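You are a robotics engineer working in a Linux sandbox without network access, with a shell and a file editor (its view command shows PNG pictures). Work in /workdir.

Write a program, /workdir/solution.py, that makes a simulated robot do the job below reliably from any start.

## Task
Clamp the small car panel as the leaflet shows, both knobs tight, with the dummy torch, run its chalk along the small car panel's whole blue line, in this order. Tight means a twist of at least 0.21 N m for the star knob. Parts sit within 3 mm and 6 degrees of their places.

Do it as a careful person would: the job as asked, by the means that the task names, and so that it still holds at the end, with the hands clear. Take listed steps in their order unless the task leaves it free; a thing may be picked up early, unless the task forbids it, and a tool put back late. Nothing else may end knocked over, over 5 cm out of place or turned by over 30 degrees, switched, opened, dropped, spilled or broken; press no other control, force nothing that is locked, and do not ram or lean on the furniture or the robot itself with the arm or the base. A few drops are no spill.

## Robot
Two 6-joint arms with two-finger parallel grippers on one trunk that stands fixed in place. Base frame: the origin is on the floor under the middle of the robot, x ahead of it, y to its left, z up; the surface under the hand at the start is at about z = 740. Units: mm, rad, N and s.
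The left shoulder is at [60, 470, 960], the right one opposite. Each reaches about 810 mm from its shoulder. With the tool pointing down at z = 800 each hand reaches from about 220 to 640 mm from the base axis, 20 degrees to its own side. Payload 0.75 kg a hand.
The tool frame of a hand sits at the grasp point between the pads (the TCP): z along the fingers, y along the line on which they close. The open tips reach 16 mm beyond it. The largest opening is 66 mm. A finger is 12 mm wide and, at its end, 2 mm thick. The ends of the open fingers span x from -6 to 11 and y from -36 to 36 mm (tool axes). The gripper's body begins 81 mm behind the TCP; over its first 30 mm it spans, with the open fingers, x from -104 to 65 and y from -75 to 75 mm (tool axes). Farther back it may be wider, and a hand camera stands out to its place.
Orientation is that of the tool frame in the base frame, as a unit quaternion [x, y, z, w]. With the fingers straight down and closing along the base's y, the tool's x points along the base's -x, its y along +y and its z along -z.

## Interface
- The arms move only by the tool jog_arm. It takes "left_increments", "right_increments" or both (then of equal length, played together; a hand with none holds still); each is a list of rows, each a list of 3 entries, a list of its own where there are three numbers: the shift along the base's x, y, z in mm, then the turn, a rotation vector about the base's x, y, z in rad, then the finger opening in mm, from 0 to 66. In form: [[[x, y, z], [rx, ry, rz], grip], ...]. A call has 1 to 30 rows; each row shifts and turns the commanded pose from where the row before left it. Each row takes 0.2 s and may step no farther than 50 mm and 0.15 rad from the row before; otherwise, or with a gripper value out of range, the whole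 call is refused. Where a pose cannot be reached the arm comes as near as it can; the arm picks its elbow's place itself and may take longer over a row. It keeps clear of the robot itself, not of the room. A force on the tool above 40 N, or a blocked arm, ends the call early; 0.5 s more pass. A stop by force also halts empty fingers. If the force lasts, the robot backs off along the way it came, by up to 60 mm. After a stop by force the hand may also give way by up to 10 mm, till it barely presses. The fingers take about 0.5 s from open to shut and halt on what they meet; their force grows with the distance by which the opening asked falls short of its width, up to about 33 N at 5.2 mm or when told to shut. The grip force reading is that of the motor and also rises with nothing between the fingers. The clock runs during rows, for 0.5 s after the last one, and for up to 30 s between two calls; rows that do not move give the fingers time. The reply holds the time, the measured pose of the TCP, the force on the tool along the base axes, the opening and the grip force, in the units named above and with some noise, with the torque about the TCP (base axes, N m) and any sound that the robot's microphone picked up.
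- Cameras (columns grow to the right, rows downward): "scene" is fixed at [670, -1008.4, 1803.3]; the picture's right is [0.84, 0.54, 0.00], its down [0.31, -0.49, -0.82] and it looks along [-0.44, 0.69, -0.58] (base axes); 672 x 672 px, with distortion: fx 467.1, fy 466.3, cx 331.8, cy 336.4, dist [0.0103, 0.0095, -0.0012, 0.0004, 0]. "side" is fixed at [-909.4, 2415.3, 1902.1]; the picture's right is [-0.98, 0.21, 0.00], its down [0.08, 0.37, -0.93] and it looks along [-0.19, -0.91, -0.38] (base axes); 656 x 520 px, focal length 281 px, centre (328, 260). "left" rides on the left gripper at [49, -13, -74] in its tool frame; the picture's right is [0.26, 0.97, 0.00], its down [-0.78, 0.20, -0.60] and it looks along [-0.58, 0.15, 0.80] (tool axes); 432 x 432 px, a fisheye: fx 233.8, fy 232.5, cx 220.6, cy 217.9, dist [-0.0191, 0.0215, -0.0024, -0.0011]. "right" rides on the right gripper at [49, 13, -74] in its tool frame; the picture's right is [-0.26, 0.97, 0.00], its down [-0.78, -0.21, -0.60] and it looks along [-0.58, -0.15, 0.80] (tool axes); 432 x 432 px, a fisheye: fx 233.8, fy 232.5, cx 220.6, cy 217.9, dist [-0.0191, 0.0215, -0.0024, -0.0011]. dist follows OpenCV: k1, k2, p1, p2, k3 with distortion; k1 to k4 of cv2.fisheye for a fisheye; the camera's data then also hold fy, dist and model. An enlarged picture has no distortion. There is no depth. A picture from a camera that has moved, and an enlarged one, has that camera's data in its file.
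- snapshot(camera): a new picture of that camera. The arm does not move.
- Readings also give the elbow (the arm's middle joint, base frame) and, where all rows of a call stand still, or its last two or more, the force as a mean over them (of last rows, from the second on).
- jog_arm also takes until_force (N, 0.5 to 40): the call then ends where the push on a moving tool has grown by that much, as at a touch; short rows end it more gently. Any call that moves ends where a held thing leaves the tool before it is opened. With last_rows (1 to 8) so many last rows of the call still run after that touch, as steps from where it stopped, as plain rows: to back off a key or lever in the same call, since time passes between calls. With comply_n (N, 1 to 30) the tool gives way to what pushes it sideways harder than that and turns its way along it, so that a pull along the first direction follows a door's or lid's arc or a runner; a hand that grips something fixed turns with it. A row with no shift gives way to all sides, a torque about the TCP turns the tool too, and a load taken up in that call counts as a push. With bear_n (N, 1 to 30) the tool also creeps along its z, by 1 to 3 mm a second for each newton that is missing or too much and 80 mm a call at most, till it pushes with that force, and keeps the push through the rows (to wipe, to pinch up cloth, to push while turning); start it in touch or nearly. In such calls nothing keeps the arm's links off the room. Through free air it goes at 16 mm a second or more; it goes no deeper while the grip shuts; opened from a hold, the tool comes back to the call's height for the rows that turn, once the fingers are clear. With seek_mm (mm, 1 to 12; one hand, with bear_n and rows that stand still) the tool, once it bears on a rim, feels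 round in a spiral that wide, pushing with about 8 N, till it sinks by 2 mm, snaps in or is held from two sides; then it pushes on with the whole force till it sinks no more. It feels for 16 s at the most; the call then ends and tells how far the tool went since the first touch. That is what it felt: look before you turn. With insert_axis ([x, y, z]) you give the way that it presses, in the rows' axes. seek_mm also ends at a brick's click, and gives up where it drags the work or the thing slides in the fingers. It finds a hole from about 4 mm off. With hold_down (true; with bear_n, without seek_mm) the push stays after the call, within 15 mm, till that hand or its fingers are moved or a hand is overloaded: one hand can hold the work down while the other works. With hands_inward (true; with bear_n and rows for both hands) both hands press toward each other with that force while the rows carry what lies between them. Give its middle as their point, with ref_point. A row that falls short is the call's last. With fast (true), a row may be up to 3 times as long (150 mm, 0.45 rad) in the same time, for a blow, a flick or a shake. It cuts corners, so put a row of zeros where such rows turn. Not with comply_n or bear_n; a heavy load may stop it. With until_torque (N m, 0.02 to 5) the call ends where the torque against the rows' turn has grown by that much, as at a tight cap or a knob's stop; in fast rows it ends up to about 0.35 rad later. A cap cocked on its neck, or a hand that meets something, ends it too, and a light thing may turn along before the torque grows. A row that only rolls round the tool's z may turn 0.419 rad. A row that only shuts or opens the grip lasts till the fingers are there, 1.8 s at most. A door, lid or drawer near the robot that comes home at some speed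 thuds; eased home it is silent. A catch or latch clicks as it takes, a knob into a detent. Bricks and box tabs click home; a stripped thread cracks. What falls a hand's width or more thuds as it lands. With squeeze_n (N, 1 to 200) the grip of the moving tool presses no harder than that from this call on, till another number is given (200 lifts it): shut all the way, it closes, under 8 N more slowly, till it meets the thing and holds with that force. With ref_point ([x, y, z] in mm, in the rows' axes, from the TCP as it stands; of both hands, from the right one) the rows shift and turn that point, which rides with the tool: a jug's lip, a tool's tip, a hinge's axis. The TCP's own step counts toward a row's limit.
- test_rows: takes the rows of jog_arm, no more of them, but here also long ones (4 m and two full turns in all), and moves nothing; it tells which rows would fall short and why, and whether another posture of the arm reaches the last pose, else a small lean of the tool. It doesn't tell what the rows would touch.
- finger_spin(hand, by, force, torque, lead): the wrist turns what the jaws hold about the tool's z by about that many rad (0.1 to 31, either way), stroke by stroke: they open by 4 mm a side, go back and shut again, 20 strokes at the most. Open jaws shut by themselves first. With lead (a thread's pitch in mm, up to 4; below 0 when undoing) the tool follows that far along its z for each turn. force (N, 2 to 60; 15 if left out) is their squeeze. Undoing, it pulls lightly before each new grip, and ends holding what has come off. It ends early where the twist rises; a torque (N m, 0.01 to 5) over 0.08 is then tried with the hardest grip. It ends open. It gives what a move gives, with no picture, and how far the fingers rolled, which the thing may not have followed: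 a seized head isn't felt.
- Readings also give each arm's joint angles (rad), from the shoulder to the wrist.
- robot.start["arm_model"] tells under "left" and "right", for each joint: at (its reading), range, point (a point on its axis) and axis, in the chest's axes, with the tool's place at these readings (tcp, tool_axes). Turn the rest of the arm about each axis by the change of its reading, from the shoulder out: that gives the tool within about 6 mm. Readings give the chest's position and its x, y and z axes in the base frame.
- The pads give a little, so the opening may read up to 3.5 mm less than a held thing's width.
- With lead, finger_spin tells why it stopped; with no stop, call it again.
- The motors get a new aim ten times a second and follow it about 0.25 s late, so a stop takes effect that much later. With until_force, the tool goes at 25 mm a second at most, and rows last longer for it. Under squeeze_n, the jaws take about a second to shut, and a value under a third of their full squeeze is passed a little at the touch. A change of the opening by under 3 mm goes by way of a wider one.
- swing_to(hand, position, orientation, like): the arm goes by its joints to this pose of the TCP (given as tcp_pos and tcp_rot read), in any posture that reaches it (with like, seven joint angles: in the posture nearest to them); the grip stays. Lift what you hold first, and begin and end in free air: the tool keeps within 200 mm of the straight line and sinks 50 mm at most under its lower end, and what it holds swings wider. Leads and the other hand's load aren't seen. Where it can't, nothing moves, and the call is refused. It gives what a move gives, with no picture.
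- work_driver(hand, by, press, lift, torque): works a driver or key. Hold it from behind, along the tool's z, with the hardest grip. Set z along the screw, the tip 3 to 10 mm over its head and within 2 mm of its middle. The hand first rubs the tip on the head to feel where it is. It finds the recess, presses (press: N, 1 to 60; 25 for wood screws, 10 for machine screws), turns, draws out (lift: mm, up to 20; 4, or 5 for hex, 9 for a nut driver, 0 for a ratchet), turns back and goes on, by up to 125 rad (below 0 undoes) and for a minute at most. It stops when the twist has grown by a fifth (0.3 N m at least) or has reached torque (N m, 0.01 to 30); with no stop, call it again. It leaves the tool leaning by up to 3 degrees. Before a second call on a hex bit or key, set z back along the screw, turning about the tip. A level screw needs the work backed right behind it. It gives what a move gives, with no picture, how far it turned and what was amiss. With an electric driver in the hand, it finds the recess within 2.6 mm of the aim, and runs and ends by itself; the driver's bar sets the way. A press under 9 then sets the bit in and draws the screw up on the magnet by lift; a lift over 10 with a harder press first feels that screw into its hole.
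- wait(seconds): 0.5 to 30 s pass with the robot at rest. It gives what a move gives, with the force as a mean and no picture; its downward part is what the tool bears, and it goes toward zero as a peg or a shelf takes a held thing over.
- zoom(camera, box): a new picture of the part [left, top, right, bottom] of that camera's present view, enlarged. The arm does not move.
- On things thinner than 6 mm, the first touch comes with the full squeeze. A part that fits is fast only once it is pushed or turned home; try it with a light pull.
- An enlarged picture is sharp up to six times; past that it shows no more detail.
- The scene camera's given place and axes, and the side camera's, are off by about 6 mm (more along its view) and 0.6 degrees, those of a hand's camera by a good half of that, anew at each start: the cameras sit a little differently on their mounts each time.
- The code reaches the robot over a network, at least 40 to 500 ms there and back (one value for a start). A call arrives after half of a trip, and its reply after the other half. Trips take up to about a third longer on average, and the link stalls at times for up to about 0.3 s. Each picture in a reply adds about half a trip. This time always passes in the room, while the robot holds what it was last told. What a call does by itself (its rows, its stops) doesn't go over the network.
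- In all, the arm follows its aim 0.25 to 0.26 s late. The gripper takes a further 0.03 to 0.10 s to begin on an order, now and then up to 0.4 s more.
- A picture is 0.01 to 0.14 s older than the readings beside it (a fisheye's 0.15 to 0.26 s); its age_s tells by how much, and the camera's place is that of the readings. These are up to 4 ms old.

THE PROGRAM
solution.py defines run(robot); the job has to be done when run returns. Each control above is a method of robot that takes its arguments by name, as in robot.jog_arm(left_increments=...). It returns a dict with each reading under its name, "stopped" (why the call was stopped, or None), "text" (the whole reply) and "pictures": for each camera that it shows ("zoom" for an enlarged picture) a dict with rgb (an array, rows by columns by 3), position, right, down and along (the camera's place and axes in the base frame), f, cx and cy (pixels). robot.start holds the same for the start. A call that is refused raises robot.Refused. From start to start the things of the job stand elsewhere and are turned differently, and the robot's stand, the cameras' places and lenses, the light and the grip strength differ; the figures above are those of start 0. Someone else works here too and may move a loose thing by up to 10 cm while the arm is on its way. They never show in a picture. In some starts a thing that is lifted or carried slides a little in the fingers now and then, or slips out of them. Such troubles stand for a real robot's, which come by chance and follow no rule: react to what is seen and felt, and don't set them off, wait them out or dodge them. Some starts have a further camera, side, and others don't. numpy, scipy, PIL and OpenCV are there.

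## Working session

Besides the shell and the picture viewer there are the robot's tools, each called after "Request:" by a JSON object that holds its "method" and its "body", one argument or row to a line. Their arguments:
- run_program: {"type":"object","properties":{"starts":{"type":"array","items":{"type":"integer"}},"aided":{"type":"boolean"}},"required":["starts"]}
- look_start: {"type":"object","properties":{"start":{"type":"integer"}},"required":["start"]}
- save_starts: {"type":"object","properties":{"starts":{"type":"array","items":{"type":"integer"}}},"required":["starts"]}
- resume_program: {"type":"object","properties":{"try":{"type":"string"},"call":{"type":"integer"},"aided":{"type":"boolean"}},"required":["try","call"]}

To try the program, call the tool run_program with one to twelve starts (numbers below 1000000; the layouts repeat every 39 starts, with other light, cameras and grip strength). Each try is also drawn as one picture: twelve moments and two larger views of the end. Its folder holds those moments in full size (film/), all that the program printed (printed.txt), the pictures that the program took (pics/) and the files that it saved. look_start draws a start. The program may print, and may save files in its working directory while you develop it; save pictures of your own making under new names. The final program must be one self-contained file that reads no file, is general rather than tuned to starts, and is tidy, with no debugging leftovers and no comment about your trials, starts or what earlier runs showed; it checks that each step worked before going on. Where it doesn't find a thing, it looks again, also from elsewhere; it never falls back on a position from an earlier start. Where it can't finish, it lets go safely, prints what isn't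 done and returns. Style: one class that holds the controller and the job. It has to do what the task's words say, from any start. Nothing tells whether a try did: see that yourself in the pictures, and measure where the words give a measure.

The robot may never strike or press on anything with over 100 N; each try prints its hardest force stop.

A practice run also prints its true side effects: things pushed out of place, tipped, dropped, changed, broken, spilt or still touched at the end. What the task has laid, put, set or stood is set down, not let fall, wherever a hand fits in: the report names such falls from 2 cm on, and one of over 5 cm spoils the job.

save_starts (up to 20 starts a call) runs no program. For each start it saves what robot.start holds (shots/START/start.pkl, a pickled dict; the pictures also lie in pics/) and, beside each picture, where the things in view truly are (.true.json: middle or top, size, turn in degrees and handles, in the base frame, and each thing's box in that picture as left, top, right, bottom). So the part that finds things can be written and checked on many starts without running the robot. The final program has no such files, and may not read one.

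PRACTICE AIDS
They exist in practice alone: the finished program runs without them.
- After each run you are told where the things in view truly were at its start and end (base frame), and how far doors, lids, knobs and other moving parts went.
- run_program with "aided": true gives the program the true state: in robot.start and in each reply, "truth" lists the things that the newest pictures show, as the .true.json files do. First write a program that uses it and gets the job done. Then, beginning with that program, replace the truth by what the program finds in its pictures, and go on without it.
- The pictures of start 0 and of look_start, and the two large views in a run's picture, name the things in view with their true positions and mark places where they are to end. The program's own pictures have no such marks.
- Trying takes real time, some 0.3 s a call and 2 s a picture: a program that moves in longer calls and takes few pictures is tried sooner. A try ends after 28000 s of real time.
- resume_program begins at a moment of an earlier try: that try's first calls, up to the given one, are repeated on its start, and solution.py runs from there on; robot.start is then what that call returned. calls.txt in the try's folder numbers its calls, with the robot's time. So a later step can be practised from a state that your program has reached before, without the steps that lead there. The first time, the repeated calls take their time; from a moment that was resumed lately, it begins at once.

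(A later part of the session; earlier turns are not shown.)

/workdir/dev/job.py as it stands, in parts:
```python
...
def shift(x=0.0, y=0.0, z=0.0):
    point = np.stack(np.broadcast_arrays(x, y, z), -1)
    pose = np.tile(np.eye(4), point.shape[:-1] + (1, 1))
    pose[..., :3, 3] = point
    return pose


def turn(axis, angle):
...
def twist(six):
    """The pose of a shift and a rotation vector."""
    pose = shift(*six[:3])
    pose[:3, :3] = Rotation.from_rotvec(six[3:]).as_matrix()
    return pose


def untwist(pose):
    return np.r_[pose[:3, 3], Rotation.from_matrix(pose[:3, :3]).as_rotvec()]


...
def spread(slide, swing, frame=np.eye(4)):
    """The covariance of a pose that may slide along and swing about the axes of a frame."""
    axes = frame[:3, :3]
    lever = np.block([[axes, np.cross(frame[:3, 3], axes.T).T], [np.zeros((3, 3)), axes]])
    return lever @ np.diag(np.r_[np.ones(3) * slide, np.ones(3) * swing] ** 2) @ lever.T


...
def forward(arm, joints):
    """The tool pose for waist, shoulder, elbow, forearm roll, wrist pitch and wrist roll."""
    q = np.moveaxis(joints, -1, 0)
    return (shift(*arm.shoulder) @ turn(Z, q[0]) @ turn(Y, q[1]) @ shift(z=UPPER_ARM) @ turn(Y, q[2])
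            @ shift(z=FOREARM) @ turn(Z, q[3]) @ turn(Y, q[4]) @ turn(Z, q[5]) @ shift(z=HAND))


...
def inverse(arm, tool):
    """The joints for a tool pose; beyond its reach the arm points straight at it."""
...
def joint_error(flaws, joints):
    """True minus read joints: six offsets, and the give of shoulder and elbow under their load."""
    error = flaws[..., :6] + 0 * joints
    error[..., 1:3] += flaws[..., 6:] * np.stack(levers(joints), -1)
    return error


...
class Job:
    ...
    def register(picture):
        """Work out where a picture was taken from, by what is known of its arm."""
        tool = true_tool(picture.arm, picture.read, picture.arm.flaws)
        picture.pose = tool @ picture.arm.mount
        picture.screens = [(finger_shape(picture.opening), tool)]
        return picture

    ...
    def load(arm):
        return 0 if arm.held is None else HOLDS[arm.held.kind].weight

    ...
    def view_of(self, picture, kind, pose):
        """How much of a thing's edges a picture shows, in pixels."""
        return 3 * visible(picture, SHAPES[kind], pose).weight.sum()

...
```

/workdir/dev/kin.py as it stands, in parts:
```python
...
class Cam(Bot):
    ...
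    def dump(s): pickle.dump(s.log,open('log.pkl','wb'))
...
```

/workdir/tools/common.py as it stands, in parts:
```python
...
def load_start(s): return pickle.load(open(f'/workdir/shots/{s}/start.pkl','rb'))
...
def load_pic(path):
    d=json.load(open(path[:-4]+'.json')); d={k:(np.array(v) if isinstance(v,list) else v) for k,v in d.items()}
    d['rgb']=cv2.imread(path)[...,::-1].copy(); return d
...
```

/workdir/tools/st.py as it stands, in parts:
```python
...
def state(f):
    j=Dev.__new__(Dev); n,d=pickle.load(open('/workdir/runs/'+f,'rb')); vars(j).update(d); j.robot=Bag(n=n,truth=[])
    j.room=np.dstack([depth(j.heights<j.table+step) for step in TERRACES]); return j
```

```bash
cd /workdir && cat src/92_knob.py src/93_chalk.py dev/harness.py dev/full.py build.sh
```

```text
    # ------------------------------------------------------------ the knobs

    def plan_stroke(self, knob):
        """The arm and the holds, 15 degrees apart and clockwise, that turn a knob farthest with least effort."""
        poses = np.array([shift(*knob.pose[:2, 3], self.jig[Z, 3] + z) for z in (SEATS['knob'].place[Z], COLLAR_TOP)])
        options = []
        for arm, tilt in ((arm, tilt) for arm in self.arms for tilt in np.arange(-0.6, 0.95, 0.1)):
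            holds = turn(Z, -around(24)) @ shift(z=KNOB_GRIP) @ turn(Y, np.pi - tilt) @ inv(PINCH)
            costs = self.effort(arm, knob, poses, holds, 10).max(0)
            for first, count in zip(*grid(range(24), (2, 4, 8, 12, 16))):
                arc = np.arange(first, first + count + 1) % 24
                options.append((costs[arc].max() + 24 / count, arm, holds[arc]))
        cost, arm, holds = min(options, key=lambda option: option[0])
        if np.isinf(cost):
            raise RuntimeError('no hand can turn a knob')
        self.trace('stroke plan', arm.name, round(cost, 1), 15 * (len(holds) - 1), 'tilt', round(np.degrees(-np.arcsin(holds[0][2, 0]))))  #DBG
        return arm, holds

    def stroke(self, arm, centre, holds, free=None):
        """Grip a knob, turn it through the holds and let go.

        Given the twists of a free turn, go in half steps, stop when it is tight, and give the twists beyond those.
        """
        arc = motor_joints(arm, shift(*centre) @ holds)
        self.follow(arm, arc[:1], 25)
        self.set_grip(arm, 0)
        def st(tag):  #DBG
            self.trace(tag, apply(self.tool(arm), PINCH[:3, 3]) - centre - [0, 0, KNOB_GRIP], round(np.degrees(heading(self.tool(arm) @ inv(holds[0])))), self.reading(arm, 'ft_force'), self.reading(arm, 'ft_torque').tolist(), self.reading(arm, 'width'), [(t['yaw'], t['centre'][2]) for t in self.robot.truth if 'knob' in t['name']])  #DBG
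        st('  shut')  #DBG
        if abs(self.reading(arm, 'width') - HOLDS['knob'].width) > 5:
            self.set_grip(arm, KNOB_GAPE)
            self.rise(arm, 40)
            raise LookupError('the fingers missed the knob')
        twists = []
        if free is None:
            self.follow(arm, arc[1:])
        else:
            for joints, usual in zip((arc[:-1, None] + np.diff(arc, axis=0)[:, None] * [[0.5], [1]]).reshape(-1, 6), free):
                self.follow(arm, [joints])
                twists.append(self.reading(arm, 'ft_torque')[Z] - usual)
                if is_tight(twists):
                    break
            self.trace('  twists', np.round(twists, 2).tolist())  #DBG
        st('  turned')  #DBG
        self.set_grip(arm, KNOB_GAPE)
        if not is_tight(twists):
            self.follow(arm, arc[-2::-1], 40)
        return twists

    def tighten(self):
        """Screw a knob down: feel the first stroke for how it runs free, and the last ones for how it takes hold."""
        slack = [thing for thing in self.mounted('knob') if not thing.tight]
        knob = slack[-1] if slack else self.mount('knob')
        knob.pose = self.pose_of(knob)
        arm, holds = self.plan_stroke(knob)
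        arm.grip = KNOB_GAPE
        self.travel(arm, shift(*knob.pose[:3, 3] + [0, 0, 22]) @ holds[0])
        knob.pose = self.inspect(arm, knob)
        self.hover(arm, shift(*knob.pose[:3, 3] + [0, 0, 16]) @ holds[0], PINCH[:3, 3], 2)
        free, thread = None, knob.seat[Z, 3] - COLLAR_TOP
        while thread > -4 * PITCH:
            knob.seat[Z, 3] = COLLAR_TOP + max(thread, 0)
            centre = np.r_[knob.pose[:2, 3], self.jig[Z, 3] + knob.seat[Z, 3]]
            thread -= PITCH * (len(holds) - 1) / 24
            if free is None:
                twists = free = self.stroke(arm, centre, holds, np.zeros(2 * len(holds)))
            else:
                twists = self.stroke(arm, centre, holds, free if thread < PITCH / 2 else None)
            if is_tight(twists):
                self.trace('tight:', arm.name, round(max(twists), 2), 'thread', round(thread, 1))  #DBG
                knob.tight = True
                return self.rise(arm, 40)
        raise RuntimeError('a knob would not come tight')
    # ------------------------------------------------------------ the torch

    def plan_chalk(self, torch, top):
        """Choose the arm, its hold on the torch, and the hand's tilts along the line."""
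        heights, angles = grid([105, 120], np.arange(0.25, 1, 0.1))
        holds = shift(z=heights) @ turn(Y, np.pi - angles) @ inv(PINCH)
        slants, turns = np.arange(-0.2, 0.8, 0.025), spins('torch')
        line, normals = blue_line(7, top)
        options = []
        for arm in self.arms:
            poses = np.array([facing(arm, point, 0) @ turn(Y, np.pi - slants) for point in line])
            steepness = poses[..., :3, Z] @ normals[..., None]
            leads = self.effort(arm, torch, poses, holds, 10) + np.where(steepness > 0.17, 3 - 3 * steepness, np.inf)
            takes = self.effort(arm, torch, settled(torch) @ turns, holds, 75)
            costs = takes.min(0) + leads.min(1).mean(0) + heights / 15 + 2 * np.abs(angles - 0.55)
            best = costs.argmin()
            hold = turns[takes[:, best].argmin()] @ holds[best]
            options.append(Bag(cost=costs[best], thing=torch, arm=arm, take=hold, hold=hold,
                               tilts=angles[best] + slants[leads[..., best].argmin(1)]))
        plan = min(options, key=lambda option: option.cost)
        if np.isinf(plan.cost):
            raise RuntimeError('no hand can lead the torch along the line')
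        self.trace('== plan chalk', plan.arm.name, round(plan.cost - 7, 1), 'hold', round(np.degrees(-np.arcsin(plan.hold[2, 0]))), 'hand', np.degrees(plan.tilts).round())  #DBG
        return plan

    @staticmethod
    def chalk(arm):
        """The centre of the chalk's round end, in the tool frame."""
        return apply(arm.in_hand, [0, 0, CHALK_RADIUS])

    def pointing(self, arm, point, tilt):
        """The tool pose that has the chalk at a point."""
        return within_reach(arm, facing(arm, point, tilt) @ shift(*-self.chalk(arm)), REACH + 3)

    def draw(self, arm, path, press):
        """Lead the chalk along a path of (point, normal, tilt), aiming so many mm under the surface."""
        above = [motor_joints(arm, self.pointing(arm, point + [0, 0, 16], tilt)) for point, _, tilt in path]
        self.follow(arm, above[len(path) // 2::-2])
        point, normal, tilt = path[0]
        self.hover(arm, self.pointing(arm, point + [0, 0, 8], tilt), self.chalk(arm), 1.2)
        last = above[0]
        for point, normal, tilt in [(point + [0, 0, 4], 0 * normal, tilt), path[0], *path, path[-1]]:
            joints = motor_joints(arm, self.pointing(arm, point, tilt))
            arm.sense = np.clip(arm.sense + (joints - last) / 0.003, -1, 1)
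            joints = motor_joints(arm, self.pointing(arm, point + arm.bias - press * normal, tilt))
            self.send(arm, [forward(arm, joints + lead(joints, arm.sense, self.load(arm)))])
            self.check_hold(arm, [self.picture(arm)])
            last = motor_joints(arm, self.pointing(arm, point, tilt))
            miss = point - apply(self.tool(arm), self.chalk(arm))
            arm.bias = np.clip(arm.bias + 0.4 * (miss - normal * max(miss @ normal, -2)), -9, 9)
            self.trace('  draw', miss - normal * (miss @ normal), round(-miss @ normal, 1), 'bias', arm.bias, 'sense', arm.sense[:3], self.reading(arm, 'ft_force'))  #DBG
        self.follow(arm, above[:len(path) // 2:-2], rests=2)

    def blue_left(self, top):
        """How many of fifty points along the line are not seen to be chalked, from either side."""
        line, normals = blue_line(50, top)
        chalked = np.zeros(len(line), bool)
        for arm in sorted(self.arms, key=lambda arm: arm.parked):
            if chalked.all():
                break
            picture = self.close_up(self.look_at(arm, top[:3, 3], 190, 0.2, roll=2.0 * arm.side), top[:3, 3], 85)
            sight = fit([picture], LINE, top, spread([3, 3, 1], 0.01), (4, 3, 2, 1))
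            points = apply(sight.pose @ inv(top), line)
            pixels = project(picture, points)[None]
            yellow = sample(coloured(picture, 'yellow') * open_view(picture), pixels)[0] > 0.5
            chalked |= yellow & (((picture.pose[:3, 3] - points) * normals).sum(1) > 0)
            self.show('line', [picture], LINE, sight, [])  #DBG
            self.trace('chalked', round(sight.score, 2), ''.join('#' if one else '.' for one in chalked))  #DBG
        return (~chalked).sum()

    def use_torch(self, top, press):
        """Take the torch, run its chalk along the line and put it back."""
        plan = self.plan_chalk(self.loose('torch')[0], top)
        arm = plan.arm
        self.pick(plan)
        holder = next(thing for thing in self.things if thing.kind == 'holder')
        holder.pose[:2, 3] = plan.thing.pose[:2, 3]
        self.travel(arm, self.pointing(arm, apply(top, [0, 0, 22]), plan.tilts[3]))
        line, normals = blue_line(41, self.sight_guide(arm, LINE, top)[0])
        path = list(zip(line + CHALK_RADIUS * normals, normals, np.interp(np.linspace(0, 6, 41), range(7), plan.tilts)))
        self.draw(arm, path[::1 if norm(line[0] - arm.shoulder) > norm(line[-1] - arm.shoulder) else -1], press)
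        self.insert(arm, inv(self.jig) @ holder.pose @ turn(Z, heading(plan.thing.pose)))

    def chalk_line(self):
        """Chalk the blue line till no blue is left."""
        top = self.jig @ shift(*SEATS['panel'].place) @ shift(z=DOME_TOP)
        for press in (2.5, 4, 6):
            self.persist(self.use_torch, top, press)
            if not self.blue_left(top):
                return
        raise RuntimeError('the blue line is not chalked from end to end')
import sys,os,pickle,time,traceback,json,glob
sys.path[:0]=['/workdir/dev','/workdir/tools']
import job
from job import *
from common import save,mosaic
cv2.setNumThreads(1)
class Proxy:
    def __init__(s,robot): s.r=robot; s.start=robot.start; s.Refused=robot.Refused; s.n=0; s.rgb=None; s.truth=[]
    def __getattr__(s,name):
        def call(**k):
            s.n+=1; o=getattr(s.r,name)(**k)
            if o.get('pictures'): s.rgb=list(o['pictures'].values())[0]['rgb']
            if o.get('truth'): s.truth=o['truth']
            if o.get('stopped'): print('   [%d] STOP'%s.n,name,o['stopped'])
            if o.get('sound') or o.get('sounds'): print('   [%d] SOUND'%s.n,o.get('sound') or o.get('sounds'))
            return o
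        return call
class Dev(Job):
    keep=True
    def trace(s,*w): print('%d %.0f'%(s.robot.n,s.readings['time']),*w)
    def picture(s,arm,box=None):
        p=Job.picture(s,arm,box); p.rgb=s.robot.rgb; p.n=s.robot.n; return p
    def show(s,tag,pictures,form,sight,screens):
        os.makedirs('dbg',exist_ok=True)
        for p in pictures:
            sc=648/p.rgb.shape[0]; f='dbg/%04d.jpg'%p.n
            im=getattr(p,'drawn',None)
            if im is None: im=p.drawn=cv2.resize(p.rgb,None,fx=sc,fy=sc,interpolation=cv2.INTER_CUBIC)
            for x,y in (visible(p,form,sight.pose,screens).pixels+0.5)*sc-0.5: cv2.circle(im,(int(round(x*16)),int(round(y*16))),9,(255,0,255) if tag=='seat' else (0,255,0),-1,cv2.LINE_AA,4)
            cv2.putText(im,'%d %s %.2f'%(p.n,tag,sight.score),(4,40 if tag=='seat' else 20),0,.6,(255,255,0),2)
            save(f,im)
        if s.keep:
            slim=[Bag(**{**vars(p),'image':None,'grain':None,'hues':None,'drawn':None,'screens':None}) for p in pictures]
            name=[k for k,v in SHAPES.items() if v is form]
            pickle.dump(dict(pictures=slim,kind=name[0] if name else 'assembly',sight=sight,things=s.things,jig=s.jig,truth=s.robot.truth),open('dbg/%04d_%s.pkl'%(pictures[0].n,tag),'wb'))
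    def mark(s,name):
        s.readings.update(s.robot.wait(seconds=0.5))
        pickle.dump((s.robot.n,{k:v for k,v in vars(s).items() if k not in('robot','room','cands')}),open('mark_%s.pkl'%name,'wb'))
        print('MARK',name,'call',s.robot.n,file=sys.__stdout__); s.trace('MARK',name,'real %.0f cpu %.0f'%(time.time()-T0,time.process_time()))
def begin(robot,state=None):
    global T0; T0=time.time()
    sys.stdout=open('log.txt','w',buffering=1); np.set_printoptions(precision=1,suppress=True,linewidth=200)
    p=Proxy(robot)
    if state is None: return Dev(p)
    j=Dev.__new__(Dev); p.n,d=pickle.load(open('/workdir/runs/'+state,'rb')); vars(j).update(d); j.robot=p
    j.room=np.dstack([depth(j.heights<j.table+step) for step in TERRACES])
    print('resume: time',robot.start.get('time'),'saved',j.readings['time'])
    return j
def steps(j,todo):
    try:
        for name,f in todo: f(); j.mark(name)
    except Exception: traceback.print_exc(file=sys.stdout); print(traceback.format_exc().splitlines()[-1],file=sys.__stdout__); j.mark('error')
import sys; sys.path.insert(0,'/workdir/dev')
from harness import *
def run(robot):
    j=begin(robot)
    todo=[('survey',j.survey)]+[(k+str(i+1),lambda k=k:j.persist(j.mount,k)) for k in list(SEATS)[:6] for i in range(PARTS[k].count)]
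    todo+=[('tight%d'%(i+1),lambda:j.persist(j.tighten)) for i in range(2)]+[('chalk',j.chalk_line)]
    steps(j,todo)
cd /workdir; cat src/[0-9]*.py > dev/job.py
```

```bash
cd /workdir && grep -E "calib|jig" runs/031_start8/log.txt | cut -c1-160 | head -40; echo; grep -E "calib|jig" runs/031_start1/log.txt | cut -c1-160 | head -40; ls tools; ls runs | tail -12
```

```text
20 20 jig [np.float64(0.69), np.float64(0.52), np.float64(0.71), np.float64(0.6), np.float64(0.22), np.float64(0.25), np.float64(0.26), np.float64(0.31)]
20 20 calib left 0.69 283 9.7 [ -3.4  -6.1   3.1 -18.2  -6.3  -1.5]
20 20 calib left 0.71 288 3.1 [0.  1.4 0.2 7.9 5.  0.8]
20 20 calib left 0.67 224 11.2 [  2.1  -0.2  -0.6 -10.4 -10.1   0.5]
20 20 calib left 0.69 150 10.2 [ 0.8 -4.1  3.4 -4.4  4.2  4.1]
22 27 calib left 0.76 343 6.1 [-3.4  0.4  1.3 -2.8  0.9 -4.3]
24 31 calib left 0.68 326 14.7 [-2.3  5.  -3.  18.1  3.6 -6.7]
26 34 calib left 0.75 362 2.3 [-0.7  0.7 -0.6 -1.4 -2.8 -1.7]
28 37 calib left 0.67 281 7.1 [-3.1 -0.4  1.  -6.9 -1.2 -7. ]
30 41 calib left 0.74 304 13.3 [-1.7  1.9 -2.6 -2.3 -2.9 -0.5]
50 64 calib right 0.63 211 8.4 [-17.7  11.5  -5.5  -1.   16.1 -53.5]
50 64 calib right 0.76 178 53.1 [  6.4   1.9  -1.2  38.7 -30.9  -4.7]
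50 64 calib right 0.62 172 12.5 [-1.8  4.6 -8.8 17.7  0.9 -3.3]
50 64 calib right 0.5 87 2.6 [ 1.2 -4.3  1.  -2.9 -2.2 -5.2]
52 70 calib right 0.59 238 69.4 [ -1.6  -7.9  13.9 -13.  -41.2   9.4]
54 73 calib right 0.61 242 29.0 [-12.   -1.4  -8.   23.7  12.7 -14.9]
56 76 calib right 0.74 333 104.0 [  4.   -5.2   4.1  22.1 -18.8  11.1]
58 80 calib right 0.35 152 27.8 [ 5.4 -0.4  0.2 11.8  6.5  8.6]
60 83 calib right 0.75 339 80.1 [-1.8 -5.5 -3.3 22.8 -0.7  2.8]

20 20 jig [np.float64(0.6), np.float64(0.78), np.float64(0.51), np.float64(0.76), np.float64(0.33), np.float64(0.39), np.float64(0.15), np.float64(0.16)]
20 20 calib left 0.78 301 0.2 [-0.1  0.2  0.6 -0.1  1.  -0. ]
20 20 calib left 0.76 235 2.7 [-7.3  8.   0.   4.5 10.3  4.8]
20 20 calib left 0.77 215 1.1 [-0.7 -0.7 -0.5  0.9  1.  -0.7]
20 20 calib left 0.73 193 6.6 [ 2.1  2.3 -0.4 10.7 -7.1 -2.3]
22 27 calib left 0.77 342 0.6 [-0.9  0.2  0.4 -0.6  0.8  0.8]
24 30 calib left 0.75 328 3.6 [-0.2  1.7  2.1  6.   1.   2.4]
26 33 calib left 0.74 332 1.7 [-1.4 -0.1  0.4 -2.5  3.2  0.6]
28 37 calib left 0.73 289 3.3 [-1.3 -0.1 -1.8  0.3  6.1  1.2]
30 40 calib left 0.72 298 0.9 [ 1.1 -0.1  0.4  0.8 -2.7  1.6]
50 63 calib right 0.8 318 1.7 [-6.7 -1.4  1.6 27.1 -8.2 24.4]
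50 63 calib right 0.71 245 3.4 [-1.4  1.5  2.7 11.9  2.2 -1. ]
50 63 calib right 0.85 132 5.7 [ 4.2 -3.6 -3.2  2.8 -6.   4.8]
50 63 calib right 0.78 106 1.5 [-0.5 -1.  -2.3 -1.6 -3.3  3.7]
52 69 calib right 0.75 309 17.6 [-2.5 -1.4 -4.6 -3.3  5.6 -8.1]
54 73 calib right 0.73 297 13.5 [-4.2  2.8  3.8 12.   5.1 -3.5]
56 76 calib right 0.74 328 4.1 [-0.5  0.5  2.2 -0.3  1.1  2.7]
58 79 calib right 0.79 352 3.3 [-1.5 -1.5 -1.  -3.9  3.   2.6]
60 83 calib right 0.81 378 8.1 [-1.   1.9  3.2  6.3  0.4 -5.3]
__pycache__
blk.py
common.py
ed.py
fitfinger.py
fitjig.py
fitparts.py
fittorch.py
fric.py
fric2.py
fric3.py
hv.py
ins.py
ins2.py
kinerr1.py
kinerr2.py
kinerr3.py
l.sh
ls_truth.py
m.py
mm.py
mv.py
off.py
pk.py
r.sh
sm.py
st.py
t1.py
t2.py
t3.py
t4.py
t5.py
t6.py
t7.py
t8.py
tr.py
029_start5
029_start7
029_start8
030_start11
031_start1
031_start13
031_start15
031_start17
031_start18
031_start4
031_start5
031_start8
```

```bash
cd /workdir && for s in 1 4 5 8 13 15 17 18; do echo "== $s"; grep -E "guide|== plan" runs/031_start$s/log.txt | awk '/== plan/{k=$5" "$6} /guide/{print k, $4,$5,$6,$7,$8,$9,$10}' | tr '\n' ';' | cut -c1-900; echo; done
```

```text
== 1
rail left 0.59 42 [-0.1 1.8 -0. ] ;rail right 0.59 43 [-3.9 4.2 0. ] ;pin left 0.91 32 [-0.3 1.1 -0. ] ;pin right 0.92 33 [-2.3 -0.2 -0. ] ;panel left 0.76 12 [-0.9 0.9 0. ] ;strap left 0.72 49 [0.4 1.7 0. ] ;strap right 0.53 35 [-3.2 1.6 0. ] ;collar left 0.54 37 [-0.2 1.6 -0. ] ;collar right 0.56 43 [-2.5 1.4 0. ] ;knob right 0.55 42 [-2.4 0.8 0. ] ;knob left 0.61 46 [1.5 0.7 0. ] ;chalk right 0.94 111 [-2.9 1.3 0. ] ;chalk right 0.38 83 [1.2 2. 0. ] ;

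== 4
rail left 0.53 31 [-0.7 0.9 -0. ] ;rail right 0.64 49 [-1.6 0.5 -0. ] ;pin left 0.92 33 [-0.2 0. 0. ] ;pin right 0.8 28 [-1.7 -0.4 -0. ] ;panel left 0.8 8 [ 0.4 0.3 -0. ];strap right 0.69 42 [-1.3 0.2 0. ] ;strap left 0.61 40 [-1.2 0.8 -0. ] ;collar right 0.44 33 [-1.2 -0.5 -0. ] ;collar left 0.53 40 [-1.1 0.7 0. ] ;knob right 0.43 32 [ 3.5 -5.1 -0. ];

== 5
rail left 0.61 46 [ 1.1 1.2 -0. ];rail right 0.64 49 [-0.1 0.2 -0. ] ;pin right 0.89 31 [-0.4 -0.6 -0. ] ;pin left 0.84 30 [ 0.2 0.4 -0. ];panel left 0.81 18 [ 1.6 0.2 -0. ];strap right 0.68 44 [-0.2 -0.4 -0. ] ;strap left 0.63 48 [1.2 0.6 0. ] ;collar right 0.57 43 [0.2 0.2 0. ] ;collar left 0.54 41 [1. 0.5 0. ] ;knob right 0.62 46 [ 0.2 -0.3 -0. ];knob left 0.65 50 [1.5 0.8 0. ] ;knob left 0.62 47 [ 0.9 0.1 -0. ];knob left 0.6 42 [0.9 0.4 0. ] ;knob left 0.6 40 [1.9 0.1 0. ] ;knob right 0.66 50 [-0.9 1.1 0. ] ;chalk right 0.94 123 [1.4 1. 0. ] ;chalk right 0.39 87 [-1.4 2.6 0. ] ;

== 8
rail left 0.78 32 [-1.5 1.7 -0. ] ;rail right 0.34 16 [-3.9 -5.3 0. ] ;rail right 0.25 19 [ 4.1 -4.8 -0. ];rail right 0.24 12 [ 3.5 -4.3 -0. ];rail right 0.17 13 [ 2.4 -4.3 -0. ];rail right 0.19 14 [ 3.2 -3.9 -0. ];

== 13
rail left 0.55 42 [-0.5 -0.5 -0. ] ;rail right 0.68 50 [-0.5 3.2 -0. ] ;pin left 0.79 28 [-0.9 -0.4 -0. ] ;pin right 0.91 32 [-0.5 1.1 -0. ] ;panel left 0.79 14 [-2.4 2. -0. ] ;strap left 0.63 45 [-1.2 -1. 0. ] ;strap right 0.55 32 [-1.4 5.7 0. ] ;strap right 0.73 52 [ 0.3 0.9 -0. ];collar left 0.55 42 [-0.9 -0.7 -0. ] ;collar right 0.78 47 [ 0.4 0.2 -0. ];knob right 0.61 47 [-0.1 2.4 0. ] ;knob left 0.6 46 [-1. -0.6 -0. ] ;knob right 0.52 39 [-1.4 2. 0. ] ;chalk right 0.95 112 [-1.3 2.1 -0. ] ;chalk right 0.35 80 [0.4 2.9 0. ] ;

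== 15
rail left 0.54 41 [-0.4 0.4 -0. ] ;rail right 0.61 47 [ 0.1 0.4 -0. ];pin right 0.91 32 [ 0.5 -0.1 -0. ];pin left 0.78 28 [-0.8 -0.1 -0. ] ;panel left 0.42 3 [-4. -4.5 0. ] ;strap right 0.72 50 [ 0.2 0.1 -0. ];strap left 0.65 49 [-0.3 0.1 -0. ] ;collar right 0.56 42 [ 0.5 -0.3 -0. ];collar left 0.51 39 [-0.3 -0.2 -0. ] ;knob right 0.58 42 [ 0.2 -0.4 -0. ];knob left 0.51 39 [-0. -0.3 0. ] ;chalk right 0.94 121 [ 1.2 0.3 -0. ];chalk right 0.4 87 [-1.7 2.4 0. ] ;

== 17
rail left 0.68 41 [ 0.3 -0. 0. ];rail left 0.57 42 [ 2.6 -4.7 0. ];pin left 0.91 32 [ 1.6 0.7 -0. ];pin left 0.88 31 [ 2.2 -0.3 -0. ];panel left 0.78 7 [ 1.8 -1.1 0. ];strap left 0.65 46 [0.5 0.3 0. ] ;strap left 0.57 42 [ 1.4 2.2 -0. ];strap left 0.54 41 [ 0.7 2.9 -0. ];strap left 0.66 47 [ 1.9 -1.1 -0. ];collar left 0.63 46 [ 0.7 -0.4 0. ];collar left 0.69 53 [ 2.5 -3.3 0. ];knob left 0.62 47 [ 2.1 -1.3 0. ];knob right 0.47 35 [-0.2 -4.7 -0. ] ;chalk right 0.91 113 [ 3.2 -1.3 0. ];chalk right 0.34 76 [ 2. -0.6 0. ];

== 18
rail left 0.58 39 [-0.3 0.1 -0. ] ;
```

```bash
cd /workdir && cat tools/off.py tools/st.py tools/common.py | cut -c1-260; ls runs/031_start8 runs/031_start8/pics | head -60 | tr '\n' ' '; head -c 900 runs/031_start8/pics/$(ls runs/031_start8/pics | grep json | sed -n 8p); head -5 runs/031_start8/calls.txt | cut -c1-300
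```

```text
import sys,time; sys.path[:0]=['/workdir/dev','/workdir/tools']
from common import *; from job import *
np.set_printoptions(precision=2,suppress=True,linewidth=200)
def revive(p):
    p.image=cv2.GaussianBlur(np.float32(p.rgb),(0,0),0.8); p.grain=p.hues=None; return Job.register(p)
def load(d):
    L,arms,tr=pickle.load(open(d+'/log.pkl','rb'))
    class R: start=load_start(0)
    j=Job(R); j.arms=arms
    return j,[revive(p) for p in L],tr
SETS=sorted(glob.glob('/workdir/runs/01[45]_*'))
def true_pose(t): return shift(*t['centre'][:2],t['foot_top_z'][0])@turn(Z,np.radians(t['yaw']))
def draw(p,items,scale=1.5,screens=()):
    im=cv2.resize(p.rgb,None,fx=scale,fy=scale,interpolation=cv2.INTER_CUBIC)
    for k,(f,T) in enumerate(items):
        for x,y in (visible(p,f,T,[x for j,x in enumerate(items) if j!=k]+list(screens)).pixels+0.5)*scale-0.5: cv2.circle(im,(int(round(x*16)),int(round(y*16))),9,[(0,255,0),(255,0,255),(0,255,255)][k%3],-1,cv2.LINE_AA,4)
    return im
def loadcal(d):
    L,arms,tr,jig=pickle.load(open(d+'/cal.pkl','rb'))
    class R: start=load_start(0)
    j=Job(R); j.arms=arms; j.jig=jig
    return j,[revive(p) for p in L if p.tag!='fing'],tr
KIND={'jig rail':'rail','locating pin':'pin','small car panel':'panel','jig strap':'strap','thrust collar':'collar','star knob':'knob','dummy torch':'torch'}
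import sys; sys.path.insert(0,'/workdir/dev')
from harness import *
np.set_printoptions(precision=1,suppress=True,linewidth=220)
def state(f):
    j=Dev.__new__(Dev); n,d=pickle.load(open('/workdir/runs/'+f,'rb')); vars(j).update(d); j.robot=Bag(n=n,truth=[])
    j.room=np.dstack([depth(j.heights<j.table+step) for step in TERRACES]); return j
import json,pickle,numpy as np,cv2,glob
def load_start(s): return pickle.load(open(f'/workdir/shots/{s}/start.pkl','rb'))
def truth(s):
    best={}
    for c in ['scene','left','right','side']:
        try: t=json.load(open(f'/workdir/shots/{s}/pics/000_{c}.true.json'))['things']
        except: continue
        for x in t:
            if 'foot_top_z' in x: best[(x['name'],tuple(x['centre']))]=x
    return list(best.values())
def save(name,rgb): cv2.imwrite(name,np.ascontiguousarray(rgb[...,::-1]) if rgb.ndim==3 else rgb)
def mosaic(ims,cols,size=None,labels=None):
    if size: ims=[cv2.resize(i,(size,size) if np.isscalar(size) else size,interpolation=cv2.INTER_AREA) for i in ims]
    ims=[np.ascontiguousarray(i if i.ndim==3 else np.dstack([i]*3)) for i in ims]
    h=max(i.shape[0] for i in ims); w=max(i.shape[1] for i in ims)
    rows=(len(ims)+cols-1)//cols
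    out=np.zeros((rows*h,cols*w,3),np.uint8)
    for k,i in enumerate(ims):
        i=i.copy()
        if labels is not None:
            cv2.putText(i,str(labels[k]),(3,14),cv2.FONT_HERSHEY_SIMPLEX,0.5,(0,0,0),3);cv2.putText(i,str(labels[k]),(3,14),cv2.FONT_HERSHEY_SIMPLEX,0.5,(255,255,0),1)
        out[k//cols*h:k//cols*h+i.shape[0],k%cols*w:k%cols*w+i.shape[1]]=i
    return out
def load_pic(path):
    d=json.load(open(path[:-4]+'.json')); d={k:(np.array(v) if isinstance(v,list) else v) for k,v in d.items()}
    d['rgb']=cv2.imread(path)[...,::-1].copy(); return d
COL=[(200,0,0),(0,150,0),(0,0,220),(200,120,0),(150,0,180),(0,160,160),(90,90,90)]
def plot(series,title='',size=(220,170),line=False):
    W,H=size; im=np.full((H,W,3),255,np.uint8)
    X=np.concatenate([np.ravel(s[0]) for s in series]);Y=np.concatenate([np.ravel(s[1]) for s in series])
    x0,x1,y0,y1=X.min(),X.max()+1e-9,Y.min(),Y.max()+1e-9
    f=lambda x,y:(int(34+(x-x0)/(x1-x0)*(W-40)),int(H-16-(y-y0)/(y1-y0)*(H-32)))
    cv2.rectangle(im,f(x0,y0),f(x1,y1),(200,200,200))
    if x0<0<x1: cv2.line(im,f(0,y0),f(0,y1),(200,200,200))
    if y0<0<y1: cv2.line(im,f(x0,0),f(x1,0),(200,200,200))
    for k,(x,y) in enumerate(series):
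        P=[f(a,b) for a,b in zip(x,y)]
        for p in P: cv2.circle(im,p,1 if line else 2,COL[k%7],-1)
        if line and len(P)>1: cv2.polylines(im,[np.array(P)],False,COL[k%7],1,cv2.LINE_AA)
    for t,p in ((title,(40,11)),('%.3g'%y1,(0,22)),('%.3g'%y0,(0,H-16)),('%.3g'%x0,(30,H-3)),('%.3g'%x1,(W-36,H-3))): cv2.putText(im,t,p,0,0.36,(0,0,0),1,cv2.LINE_AA)
    return im
runs/031_start8: calls.txt dbg film film.png log.txt mark_error.pkl mark_rail1.pkl mark_survey.pkl pics printed.txt solution.py  runs/031_start8/pics: 000_left.json 000_left.png 000_right.json 000_right.png 000_scene.json 000_scene.png 000_side.json 000_side.png 005_left.json 005_left.png 007_left.json 007_left.png 009_left.json 009_left.png 012_left.json 012_left.png 014_left.json 014_left.png 016_left.json 016_left.png 019_zoom.json 019_zoom.png 021_zoom.json 021_zoom.png 023_zoom.json 023_zoom.png 026_left.json 026_left.png 028_left.json 028_left.png 031_left.json 031_left.png 033_left.json 033_left.png 036_left.json 036_left.png 041_right.json 041_right.png 043_right.json 043_right.png 046_right.json 046_right.png 048_right.json 048_right.png 050_right.json 050_right.png {"position": [381.5, 125.1, 1017.1], "right": [0.5189, 0.8507, -0.0842], "down": [0.5115, -0.23, 0.828], "along": [0.685, -0.4727, -0.5545], "f": 233.8, "cx": 220.6, "cy": 217.9, "fy": 232.5, "dist": [-0.0191, 0.0215, -0.0024, -0.0011], "model": "fisheye", "age_s": 0.195}1 1.9 s swing_to
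2 3.7 s swing_to
3 5.3 s jog_arm
4 5.4 s snapshot
5 7.4 s jog_arm
```

```bash
cd /workdir && ls runs | tr '\n' ' '; cat > tools/cal0.py <<'E'
from st import *
from common import *
def pose_of(d):
    T=shift(*d['position']); T[:3,:3]=Rotation.from_matrix(np.column_stack([d[k] for k in('right','down','along')])).as_matrix(); return T
def survey(run):
    j=state(run+'/mark_survey.pkl'); s=int(run.split('start')[1])
    class R: start=load_start(s)
    j0=Job(R)
    files=sorted(glob.glob('/workdir/runs/%s/pics/*.png'%run),key=lambda f:int(f.split('/')[-1].split('_')[0]))
    files=[f for f in files if not f.split('/')[-1].startswith('000')][:28]
    P=[];ops=[24,45,66]*2
    for k,f in enumerate(files):
        d=load_pic(f); a=j0.arms[k//14]; z='zoom' in f
        p=Bag(rgb=d['rgb'],image=cv2.GaussianBlur(np.float32(d['rgb']),(0,0),0.8),grain=None,hues=None,arm=a,focal=np.array([d['f'],d.get('fy',d['f'])]),centre=np.array([d['cx'],d['cy']])-.5,fisheye=[*d['dist'][::-1],1] if d.get('model')=='fisheye' else None,read=pose_of(d)@inv(a.mount),opening=ops.pop(0) if z else 66.,zoom=z)
        P.append(Job.register(p))
    return j,j0,P
if __name__=='__main__':
  for run in sys.argv[1:]:
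    j,j0,P=survey(run); out=[]
    for a,b in zip(j0.arms,j.arms):
        print(run,a.name,'mount',untwist(inv(a.mount)@b.mount)*[1,1,1,1e3,1e3,1e3],'flaws',b.flaws*1e3); a.nominal=a.mount; a.mount=b.mount; a.flaws=b.flaws
    for k,p in enumerate(P):
        Job.register(p)
        if p.zoom or j.view_of(p,'jig',j.jig)<350: continue
        best=None
        for x,y in((0,0),(8,8),(-8,8),(8,-8),(-8,-8)):
            s=fit([p],SHAPES['jig'],j.jig@shift(x,y),spread(10,.04),np.geomspace(10,.8,9))
            s=fit([p],SHAPES['jig'],s.pose,spread(10,.04),(2,1,.8))
            if best is None or s.found>best.found: best=s
            if s.score>.72: break
        out.append(dict(arm=k//14,read=p.read,rel=inv(p.pose)@best.pose,doubt=best.doubt,score=best.score,found=best.found))
    print([round(float(o['score']),2) for o in out])
    pickle.dump((out,[Bag(shoulder=a.shoulder,nominal=a.nominal,mount=a.mount,flaws=a.flaws) for a in j0.arms],j.jig),open('/workdir/runs/%s/cal.pkl'%run,'wb'))
E
cd tools; ls ../shots | tr '\n' ' '; (python3 cal0.py 031_start{1,4,5,8} > /tmp/c1 2>&1 & python3 cal0.py 031_start{13,15,17,18} >/tmp/c2 2>&1; wait); cat /tmp/c1 /tmp/c2 | cut -c1-220
```

```text
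002_start0 003_start0 004_start0 005_start0 005_start10 005_start6 006_start0 007_start0 008_start0 010_start0 011_start0 012_start0 012_start3 013_start0 014_start39 015_start45 015_start47 015_start49 015_start54 015_start56 015_start57 016_start0 017_start0 018_start0 018_start11 018_start2 019_start11 020_start0 020_start11 020_start2 021_start0 021_start2 022_start0 022_start39 023_start39 024_start11 025_start11 026_start11 027_start11 028_start11 029_start1 029_start15 029_start17 029_start3 029_start4 029_start5 029_start7 029_start8 030_start11 031_start1 031_start13 031_start15 031_start17 031_start18 031_start4 031_start5 031_start8 0 1 10 11 12 13 14 15 16 17 18 19 2 3 4 5 6 7 8 9 031_start1 left mount [-0.2  0.  -3.8 -2.2  7.9  1.5] flaws [ -1.2  -2.6   1.6 -33.4 -35.5  19.7  -8.6  -2.8]
031_start1 right mount [-1.1 -0.3  6.1  3.2 -1.   0.1] flaws [-24.9 -10.3   6.8  37.5  18.4   0.2  -3.8  29.1]
[0.73, 0.78, 0.77, 0.76, 0.77, 0.75, 0.74, 0.73, 0.72, 0.85, 0.8, 0.74, 0.8, 0.75, 0.74, 0.74, 0.79, 0.82]
031_start4 left mount [ 2.1  1.8 -3.1 -2.1 -1.2  3.2] flaws [ 30.5  -7.4   2.8 -89.2 -12.9  29.2  -4.4   4.1]
031_start4 right mount [ 1.8 -1.5 -1.1  0.9  2.6  3.3] flaws [-11.3 -12.    1.6  16.8  -1.3  36.4  10.6  19.5]
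[0.81, 0.74, 0.76, 0.78, 0.8, 0.77, 0.76, 0.73, 0.75, 0.78, 0.66, 0.74, 0.78, 0.69, 0.74, 0.72, 0.74, 0.76]
031_start5 left mount [-1.2  4.5 -2.   3.8 -1.7  1.2] flaws [ -5.3   6.6   0.2  17.2  -9.7 -25.7 -11.9  -2.8]
031_start5 right mount [-2.5 -1.5 -1.4 -0.1 -5.1 -1.2] flaws [ -4.2  -3.2   0.8  14.5 -19.8  64.6   0.3   7.2]
[0.8, 0.69, 0.71, 0.78, 0.8, 0.79, 0.72, 0.72, 0.72, 0.8, 0.84, 0.74, 0.76, 0.78, 0.76, 0.8, 0.76, 0.8]
031_start8 left mount [ 1.   1.7  4.2 -7.1 -3.2  0.8] flaws [-17.    1.2  -5.4  -1.2 -13.1 -14.2   1.6   3.5]
031_start8 right mount [ 1.5  0.8  1.1 -2.6 -0.5  9.2] flaws [ -8.6  -5.4   8.2   3.5 -20.7 -34.6 -20.7  23.3]
[0.71, 0.69, 0.73, 0.67, 0.76, 0.72, 0.75, 0.68, 0.72, 0.67, 0.76, 0.67, 0.79, 0.82, 0.73, 0.75, 0.79, 0.75]
031_start13 left mount [-3.  -4.1 -0.1 -1.3 -1.5 -1.5] flaws [  1.8  -5.3  -2.4  -9.3 -22.7  12.7   7.5   6.5]
031_start13 right mount [-1.3 -2.8 -1.  -3.5  1.6  4.3] flaws [-38.2 -12.    1.4  87.    1.9 -39.7  -0.4  12.8]
[0.81, 0.82, 0.71, 0.72, 0.78, 0.77, 0.77, 0.72, 0.74, 0.78, 0.76, 0.75, 0.8, 0.77, 0.78, 0.77, 0.82, 0.8]
031_start15 left mount [-2.4  3.  -3.3 -4.4 -1.3  5.5] flaws [-12.3   4.9   1.1  63.4  19.9  15.8  -4.6  -7.1]
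031_start15 right mount [-1.4  0.6 -1.7  1.7  2.4  4. ] flaws [ 34.6   5.7  -5.6 -60.2 -13.3  22.    0.9 -18.9]
[0.71, 0.72, 0.77, 0.79, 0.75, 0.73, 0.71, 0.7, 0.83, 0.76, 0.75, 0.8, 0.75, 0.77, 0.76, 0.79, 0.78]
031_start17 left mount [-0.6 -3.5  2.4 -1.5 -2.7  1.5] flaws [ -2.4  -7.8   0.3 -31.5  -2.9  45.3   1.9   7. ]
031_start17 right mount [-0.8 -3.2  3.1 -1.2 -2.4  3.6] flaws [-21.6 -16.3  10.1  27.2  35.7  30.4  -1.2  37.7]
[0.85, 0.76, 0.78, 0.81, 0.78, 0.82, 0.76, 0.77, 0.85, 0.81, 0.77, 0.79, 0.79, 0.82, 0.71, 0.7, 0.8, 0.73]
031_start18 left mount [ 1.2  3.8  5.8 -1.2  5.5  2.7] flaws [ -2.3  -2.7   0.3   5.5 -16.9 -31.7   2.5  -3.2]
031_start18 right mount [ 5.3 -0.1 -5.7  4.2  1.7  4.1] flaws [-11.3  -4.4   4.3  25.1 -19.9  -5.9  -4.5  12.9]
[0.78, 0.83, 0.74, 0.77, 0.79, 0.8, 0.78, 0.76, 0.84, 0.77, 0.74, 0.78, 0.74, 0.72, 0.8, 0.78, 0.78, 0.79]
```

```bash
cd /workdir/tools && cat > cal1.py <<'E'
from st import *
from common import *
from scipy.optimize import least_squares
def solve(obs,arms,jig,model,verbose=False):
    n=len(model['sig'])
    W=[np.linalg.cholesky(inv(o['doubt']+spread(model.get('ns',1),model.get('nr',.005),inv(o['rel'])@inv(arms[o['arm']].mount)))).T for o in obs]
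    def res(x,raw=False):
        J=jig@shift(*x[-4:-1]*[20,20,2])@turn(Z,x[-1]*.06); r=[]
        for o,w in zip(obs,W):
            a=arms[o['arm']]; f=x[o['arm']*n:][:n]*model['sig']; q=inverse(a,o['read'])
            C=model['cam'](a,q,f); e=untwist(inv(J)@C@o['rel'])
            r.append(untwist(a.mount@inv(C)@J@inv(o['rel'])@inv(a.mount))*[1,1,1,1e3,1e3,1e3] if raw else w@e)
        return np.array(r) if raw else np.r_[np.ravel(r),x]
    s=least_squares(res,np.zeros(2*n+4))
    ev=2*s.cost+np.linalg.slogdet(s.jac.T@s.jac)[1]-2*sum(np.log(np.diag(w)).sum() for w in W)
    if verbose:
        for k in (0,1): print(s.x[k*n:][:n]*model['sig']*1e3)
        for o,r in zip(obs,res(s.x,True)): print(o['arm'],r,inverse(arms[o['arm']],o['read']).round(2).tolist())
    return 2*s.cost,ev
base=lambda a,q,f:forward(a,q+joint_error(f[:8],q))
M=dict(base=dict(sig=np.array(FLAWS),cam=lambda a,q,f:base(a,q,f)@a.mount),
 mount=dict(sig=np.r_[FLAWS,[.01]*3],cam=lambda a,q,f:base(a,q,f)@twist(np.r_[0,0,0,f[8:]])@a.mount),
 mount6=dict(sig=np.r_[FLAWS,[1]*3,[.01]*3],cam=lambda a,q,f:base(a,q,f)@twist(f[8:])@a.mount),
 gain=dict(sig=np.r_[FLAWS,[.01]*6],cam=lambda a,q,f:forward(a,q+joint_error(f[:8],q)+f[8:]*(q-[0,.5,1,0,1,0]))@a.mount),
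 ecc=dict(sig=np.r_[FLAWS,[.01]*12],cam=lambda a,q,f:forward(a,q+joint_error(f[:8],q)+f[8:14]*np.sin(q)+f[14:]*np.cos(q))@a.mount),
 back=dict(sig=np.r_[FLAWS,[.01]*2],cam=lambda a,q,f:forward(a,q+joint_error(f[:8],q)+np.r_[0,0,0,f[8]*np.tanh(q[3]/.1),0,f[9]*np.tanh(forward(a,q)[2,1]/.05)])@a.mount),
 stand=dict(sig=np.r_[FLAWS,[3]*3,[.008]*2],cam=lambda a,q,f:shift(*a.shoulder)@twist(np.r_[f[8:],0])@shift(*-a.shoulder)@base(a,q,f)@a.mount),
)
if __name__=='__main__':
    print({round(load_start(s)['pictures']['left']['f'],1) for s in range(20)})
    R=[pickle.load(open(f,'rb')) for f in sorted(glob.glob('/workdir/runs/031*/cal.pkl'))]; print(sorted(f.split('/')[3] for f in glob.glob('/workdir/runs/031*/cal.pkl')))
    b=None
    for k,m in M.items():
        o=np.array([solve(*r,m) for r in R]); b=o[:,1] if b is None else b
        print(k,o[:,0].round(),(o[:,1]-b).round())
    solve(*R[-1],M['base'],True)
E
python3 cal1.py | cut -c1-220
```

```text
{233.8}
['031_start1', '031_start13', '031_start15', '031_start17', '031_start18', '031_start4', '031_start5', '031_start8']
base [156.  71.  86.  76. 122. 230. 121. 175.] [0. 0. 0. 0. 0. 0. 0. 0.]
mount [150.  67.  84.  73. 119. 215. 117. 173.] [ 7.  9. 11. 10. 10. -3.  9. 11.]
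mount6 [143.  61.  70.  68. 109. 194. 107. 159.] [  8.  11.   6.  13.   9. -15.   8.   5.]
gain [148.  65.  77.  72. 118. 226. 114. 168.] [14. 17. 14. 19. 19. 19. 17. 17.]
ecc [143.  63.  74.  70. 118. 223. 113. 167.] [13. 19. 14. 21. 22. 19. 19. 20.]
back [151.  71.  85.  76. 121. 228. 120. 172.] [ 7. 12. 12. 11. 10. 10. 12.  9.]
stand [136.  57.  67.  51. 117. 207. 106. 145.] [-10.  -3.  -7. -14.   6. -13.  -4. -19.]
[ -0.4   8.6  -7.4  -1.3 -12.6 -25.4  -5.7  -4.2]
[ 13.4   3.2  -2.7 -37.5 -23.3 -21.9   2.1  -7.2]
0 [  1.6  -4.1   0.4 -18.   -5.9   2.5] [-0.42, 0.51, 1.3, 0.0, 1.03, 0.0]
0 [-0.   0.8  0.1  1.   0.4 -2. ] [-0.79, 0.63, 1.13, 0.01, 1.03, -0.0]
0 [  0.3  -4.3   5.4 -13.1   1.2  -0.8] [-1.04, 0.58, 1.18, 0.0, 1.18, -0.0]
0 [-2.   1.8  0.4  5.5  1.1  1.5] [-0.68, 0.12, 1.8, 0.0, 1.12, 0.0]
0 [-0.1  0.7  1.3  3.4 -0.8 -0.9] [-0.85, 0.81, 0.92, 0.44, 1.1, -2.63]
0 [-1.5 -0.8 -3.1  2.8  1.3 -4.6] [-0.25, 0.64, 1.28, -0.7, 0.9, -0.27]
0 [ 0.4 -0.   0.6 -1.9 -1.2 -1.4] [-0.6, 0.74, 1.04, -0.0, 0.93, 0.02]
0 [ 2.7  0.8  0.4  3.1  2.2 -3.4] [-0.95, 0.65, 1.27, 0.69, 0.91, 0.3]
0 [ 0.5  3.4 -1.4 16.7  9.9  6.8] [-0.35, 0.82, 0.93, -0.45, 1.08, 2.68]
1 [-5.2  7.8 -1.3 23.6 16.4  4.7] [0.42, 0.5, 1.32, -0.0, 1.02, -0.0]
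1 [-0.7  0.5 -0.7  0.6  3.   1.3] [0.79, 0.62, 1.14, -0.0, 1.02, -0.0]
1 [-0.3 -2.3  1.7 -2.8 -0.3 -2.9] [1.04, 0.58, 1.17, -0.0, 1.18, 0.0]
1 [ 1.3 -0.3 -5.7 -0.1  9.   3.4] [0.69, 0.12, 1.79, 0.0, 1.13, -0.0]
1 [-0.4  2.   0.3  2.   6.4 -1.9] [0.55, 0.98, 0.7, 0.49, 1.02, -2.65]
1 [-1.8  2.4 -1.7 -5.2  7.  -8.4] [1.08, 1.02, 0.64, -0.59, 1.08, -0.48]
1 [-0.   0.1 -0.1  0.2 -0.5  0.4] [0.78, 0.97, 0.69, -0.0, 0.97, 0.03]
1 [ 0.1  1.4 -0.6  3.1 -5.6 -1. ] [0.49, 1.01, 0.66, 0.57, 1.08, 0.54]
1 [-1.2  2.3 -0.1  4.8  3.   1.3] [1.03, 0.96, 0.73, -0.52, 1.02, 2.76]
```

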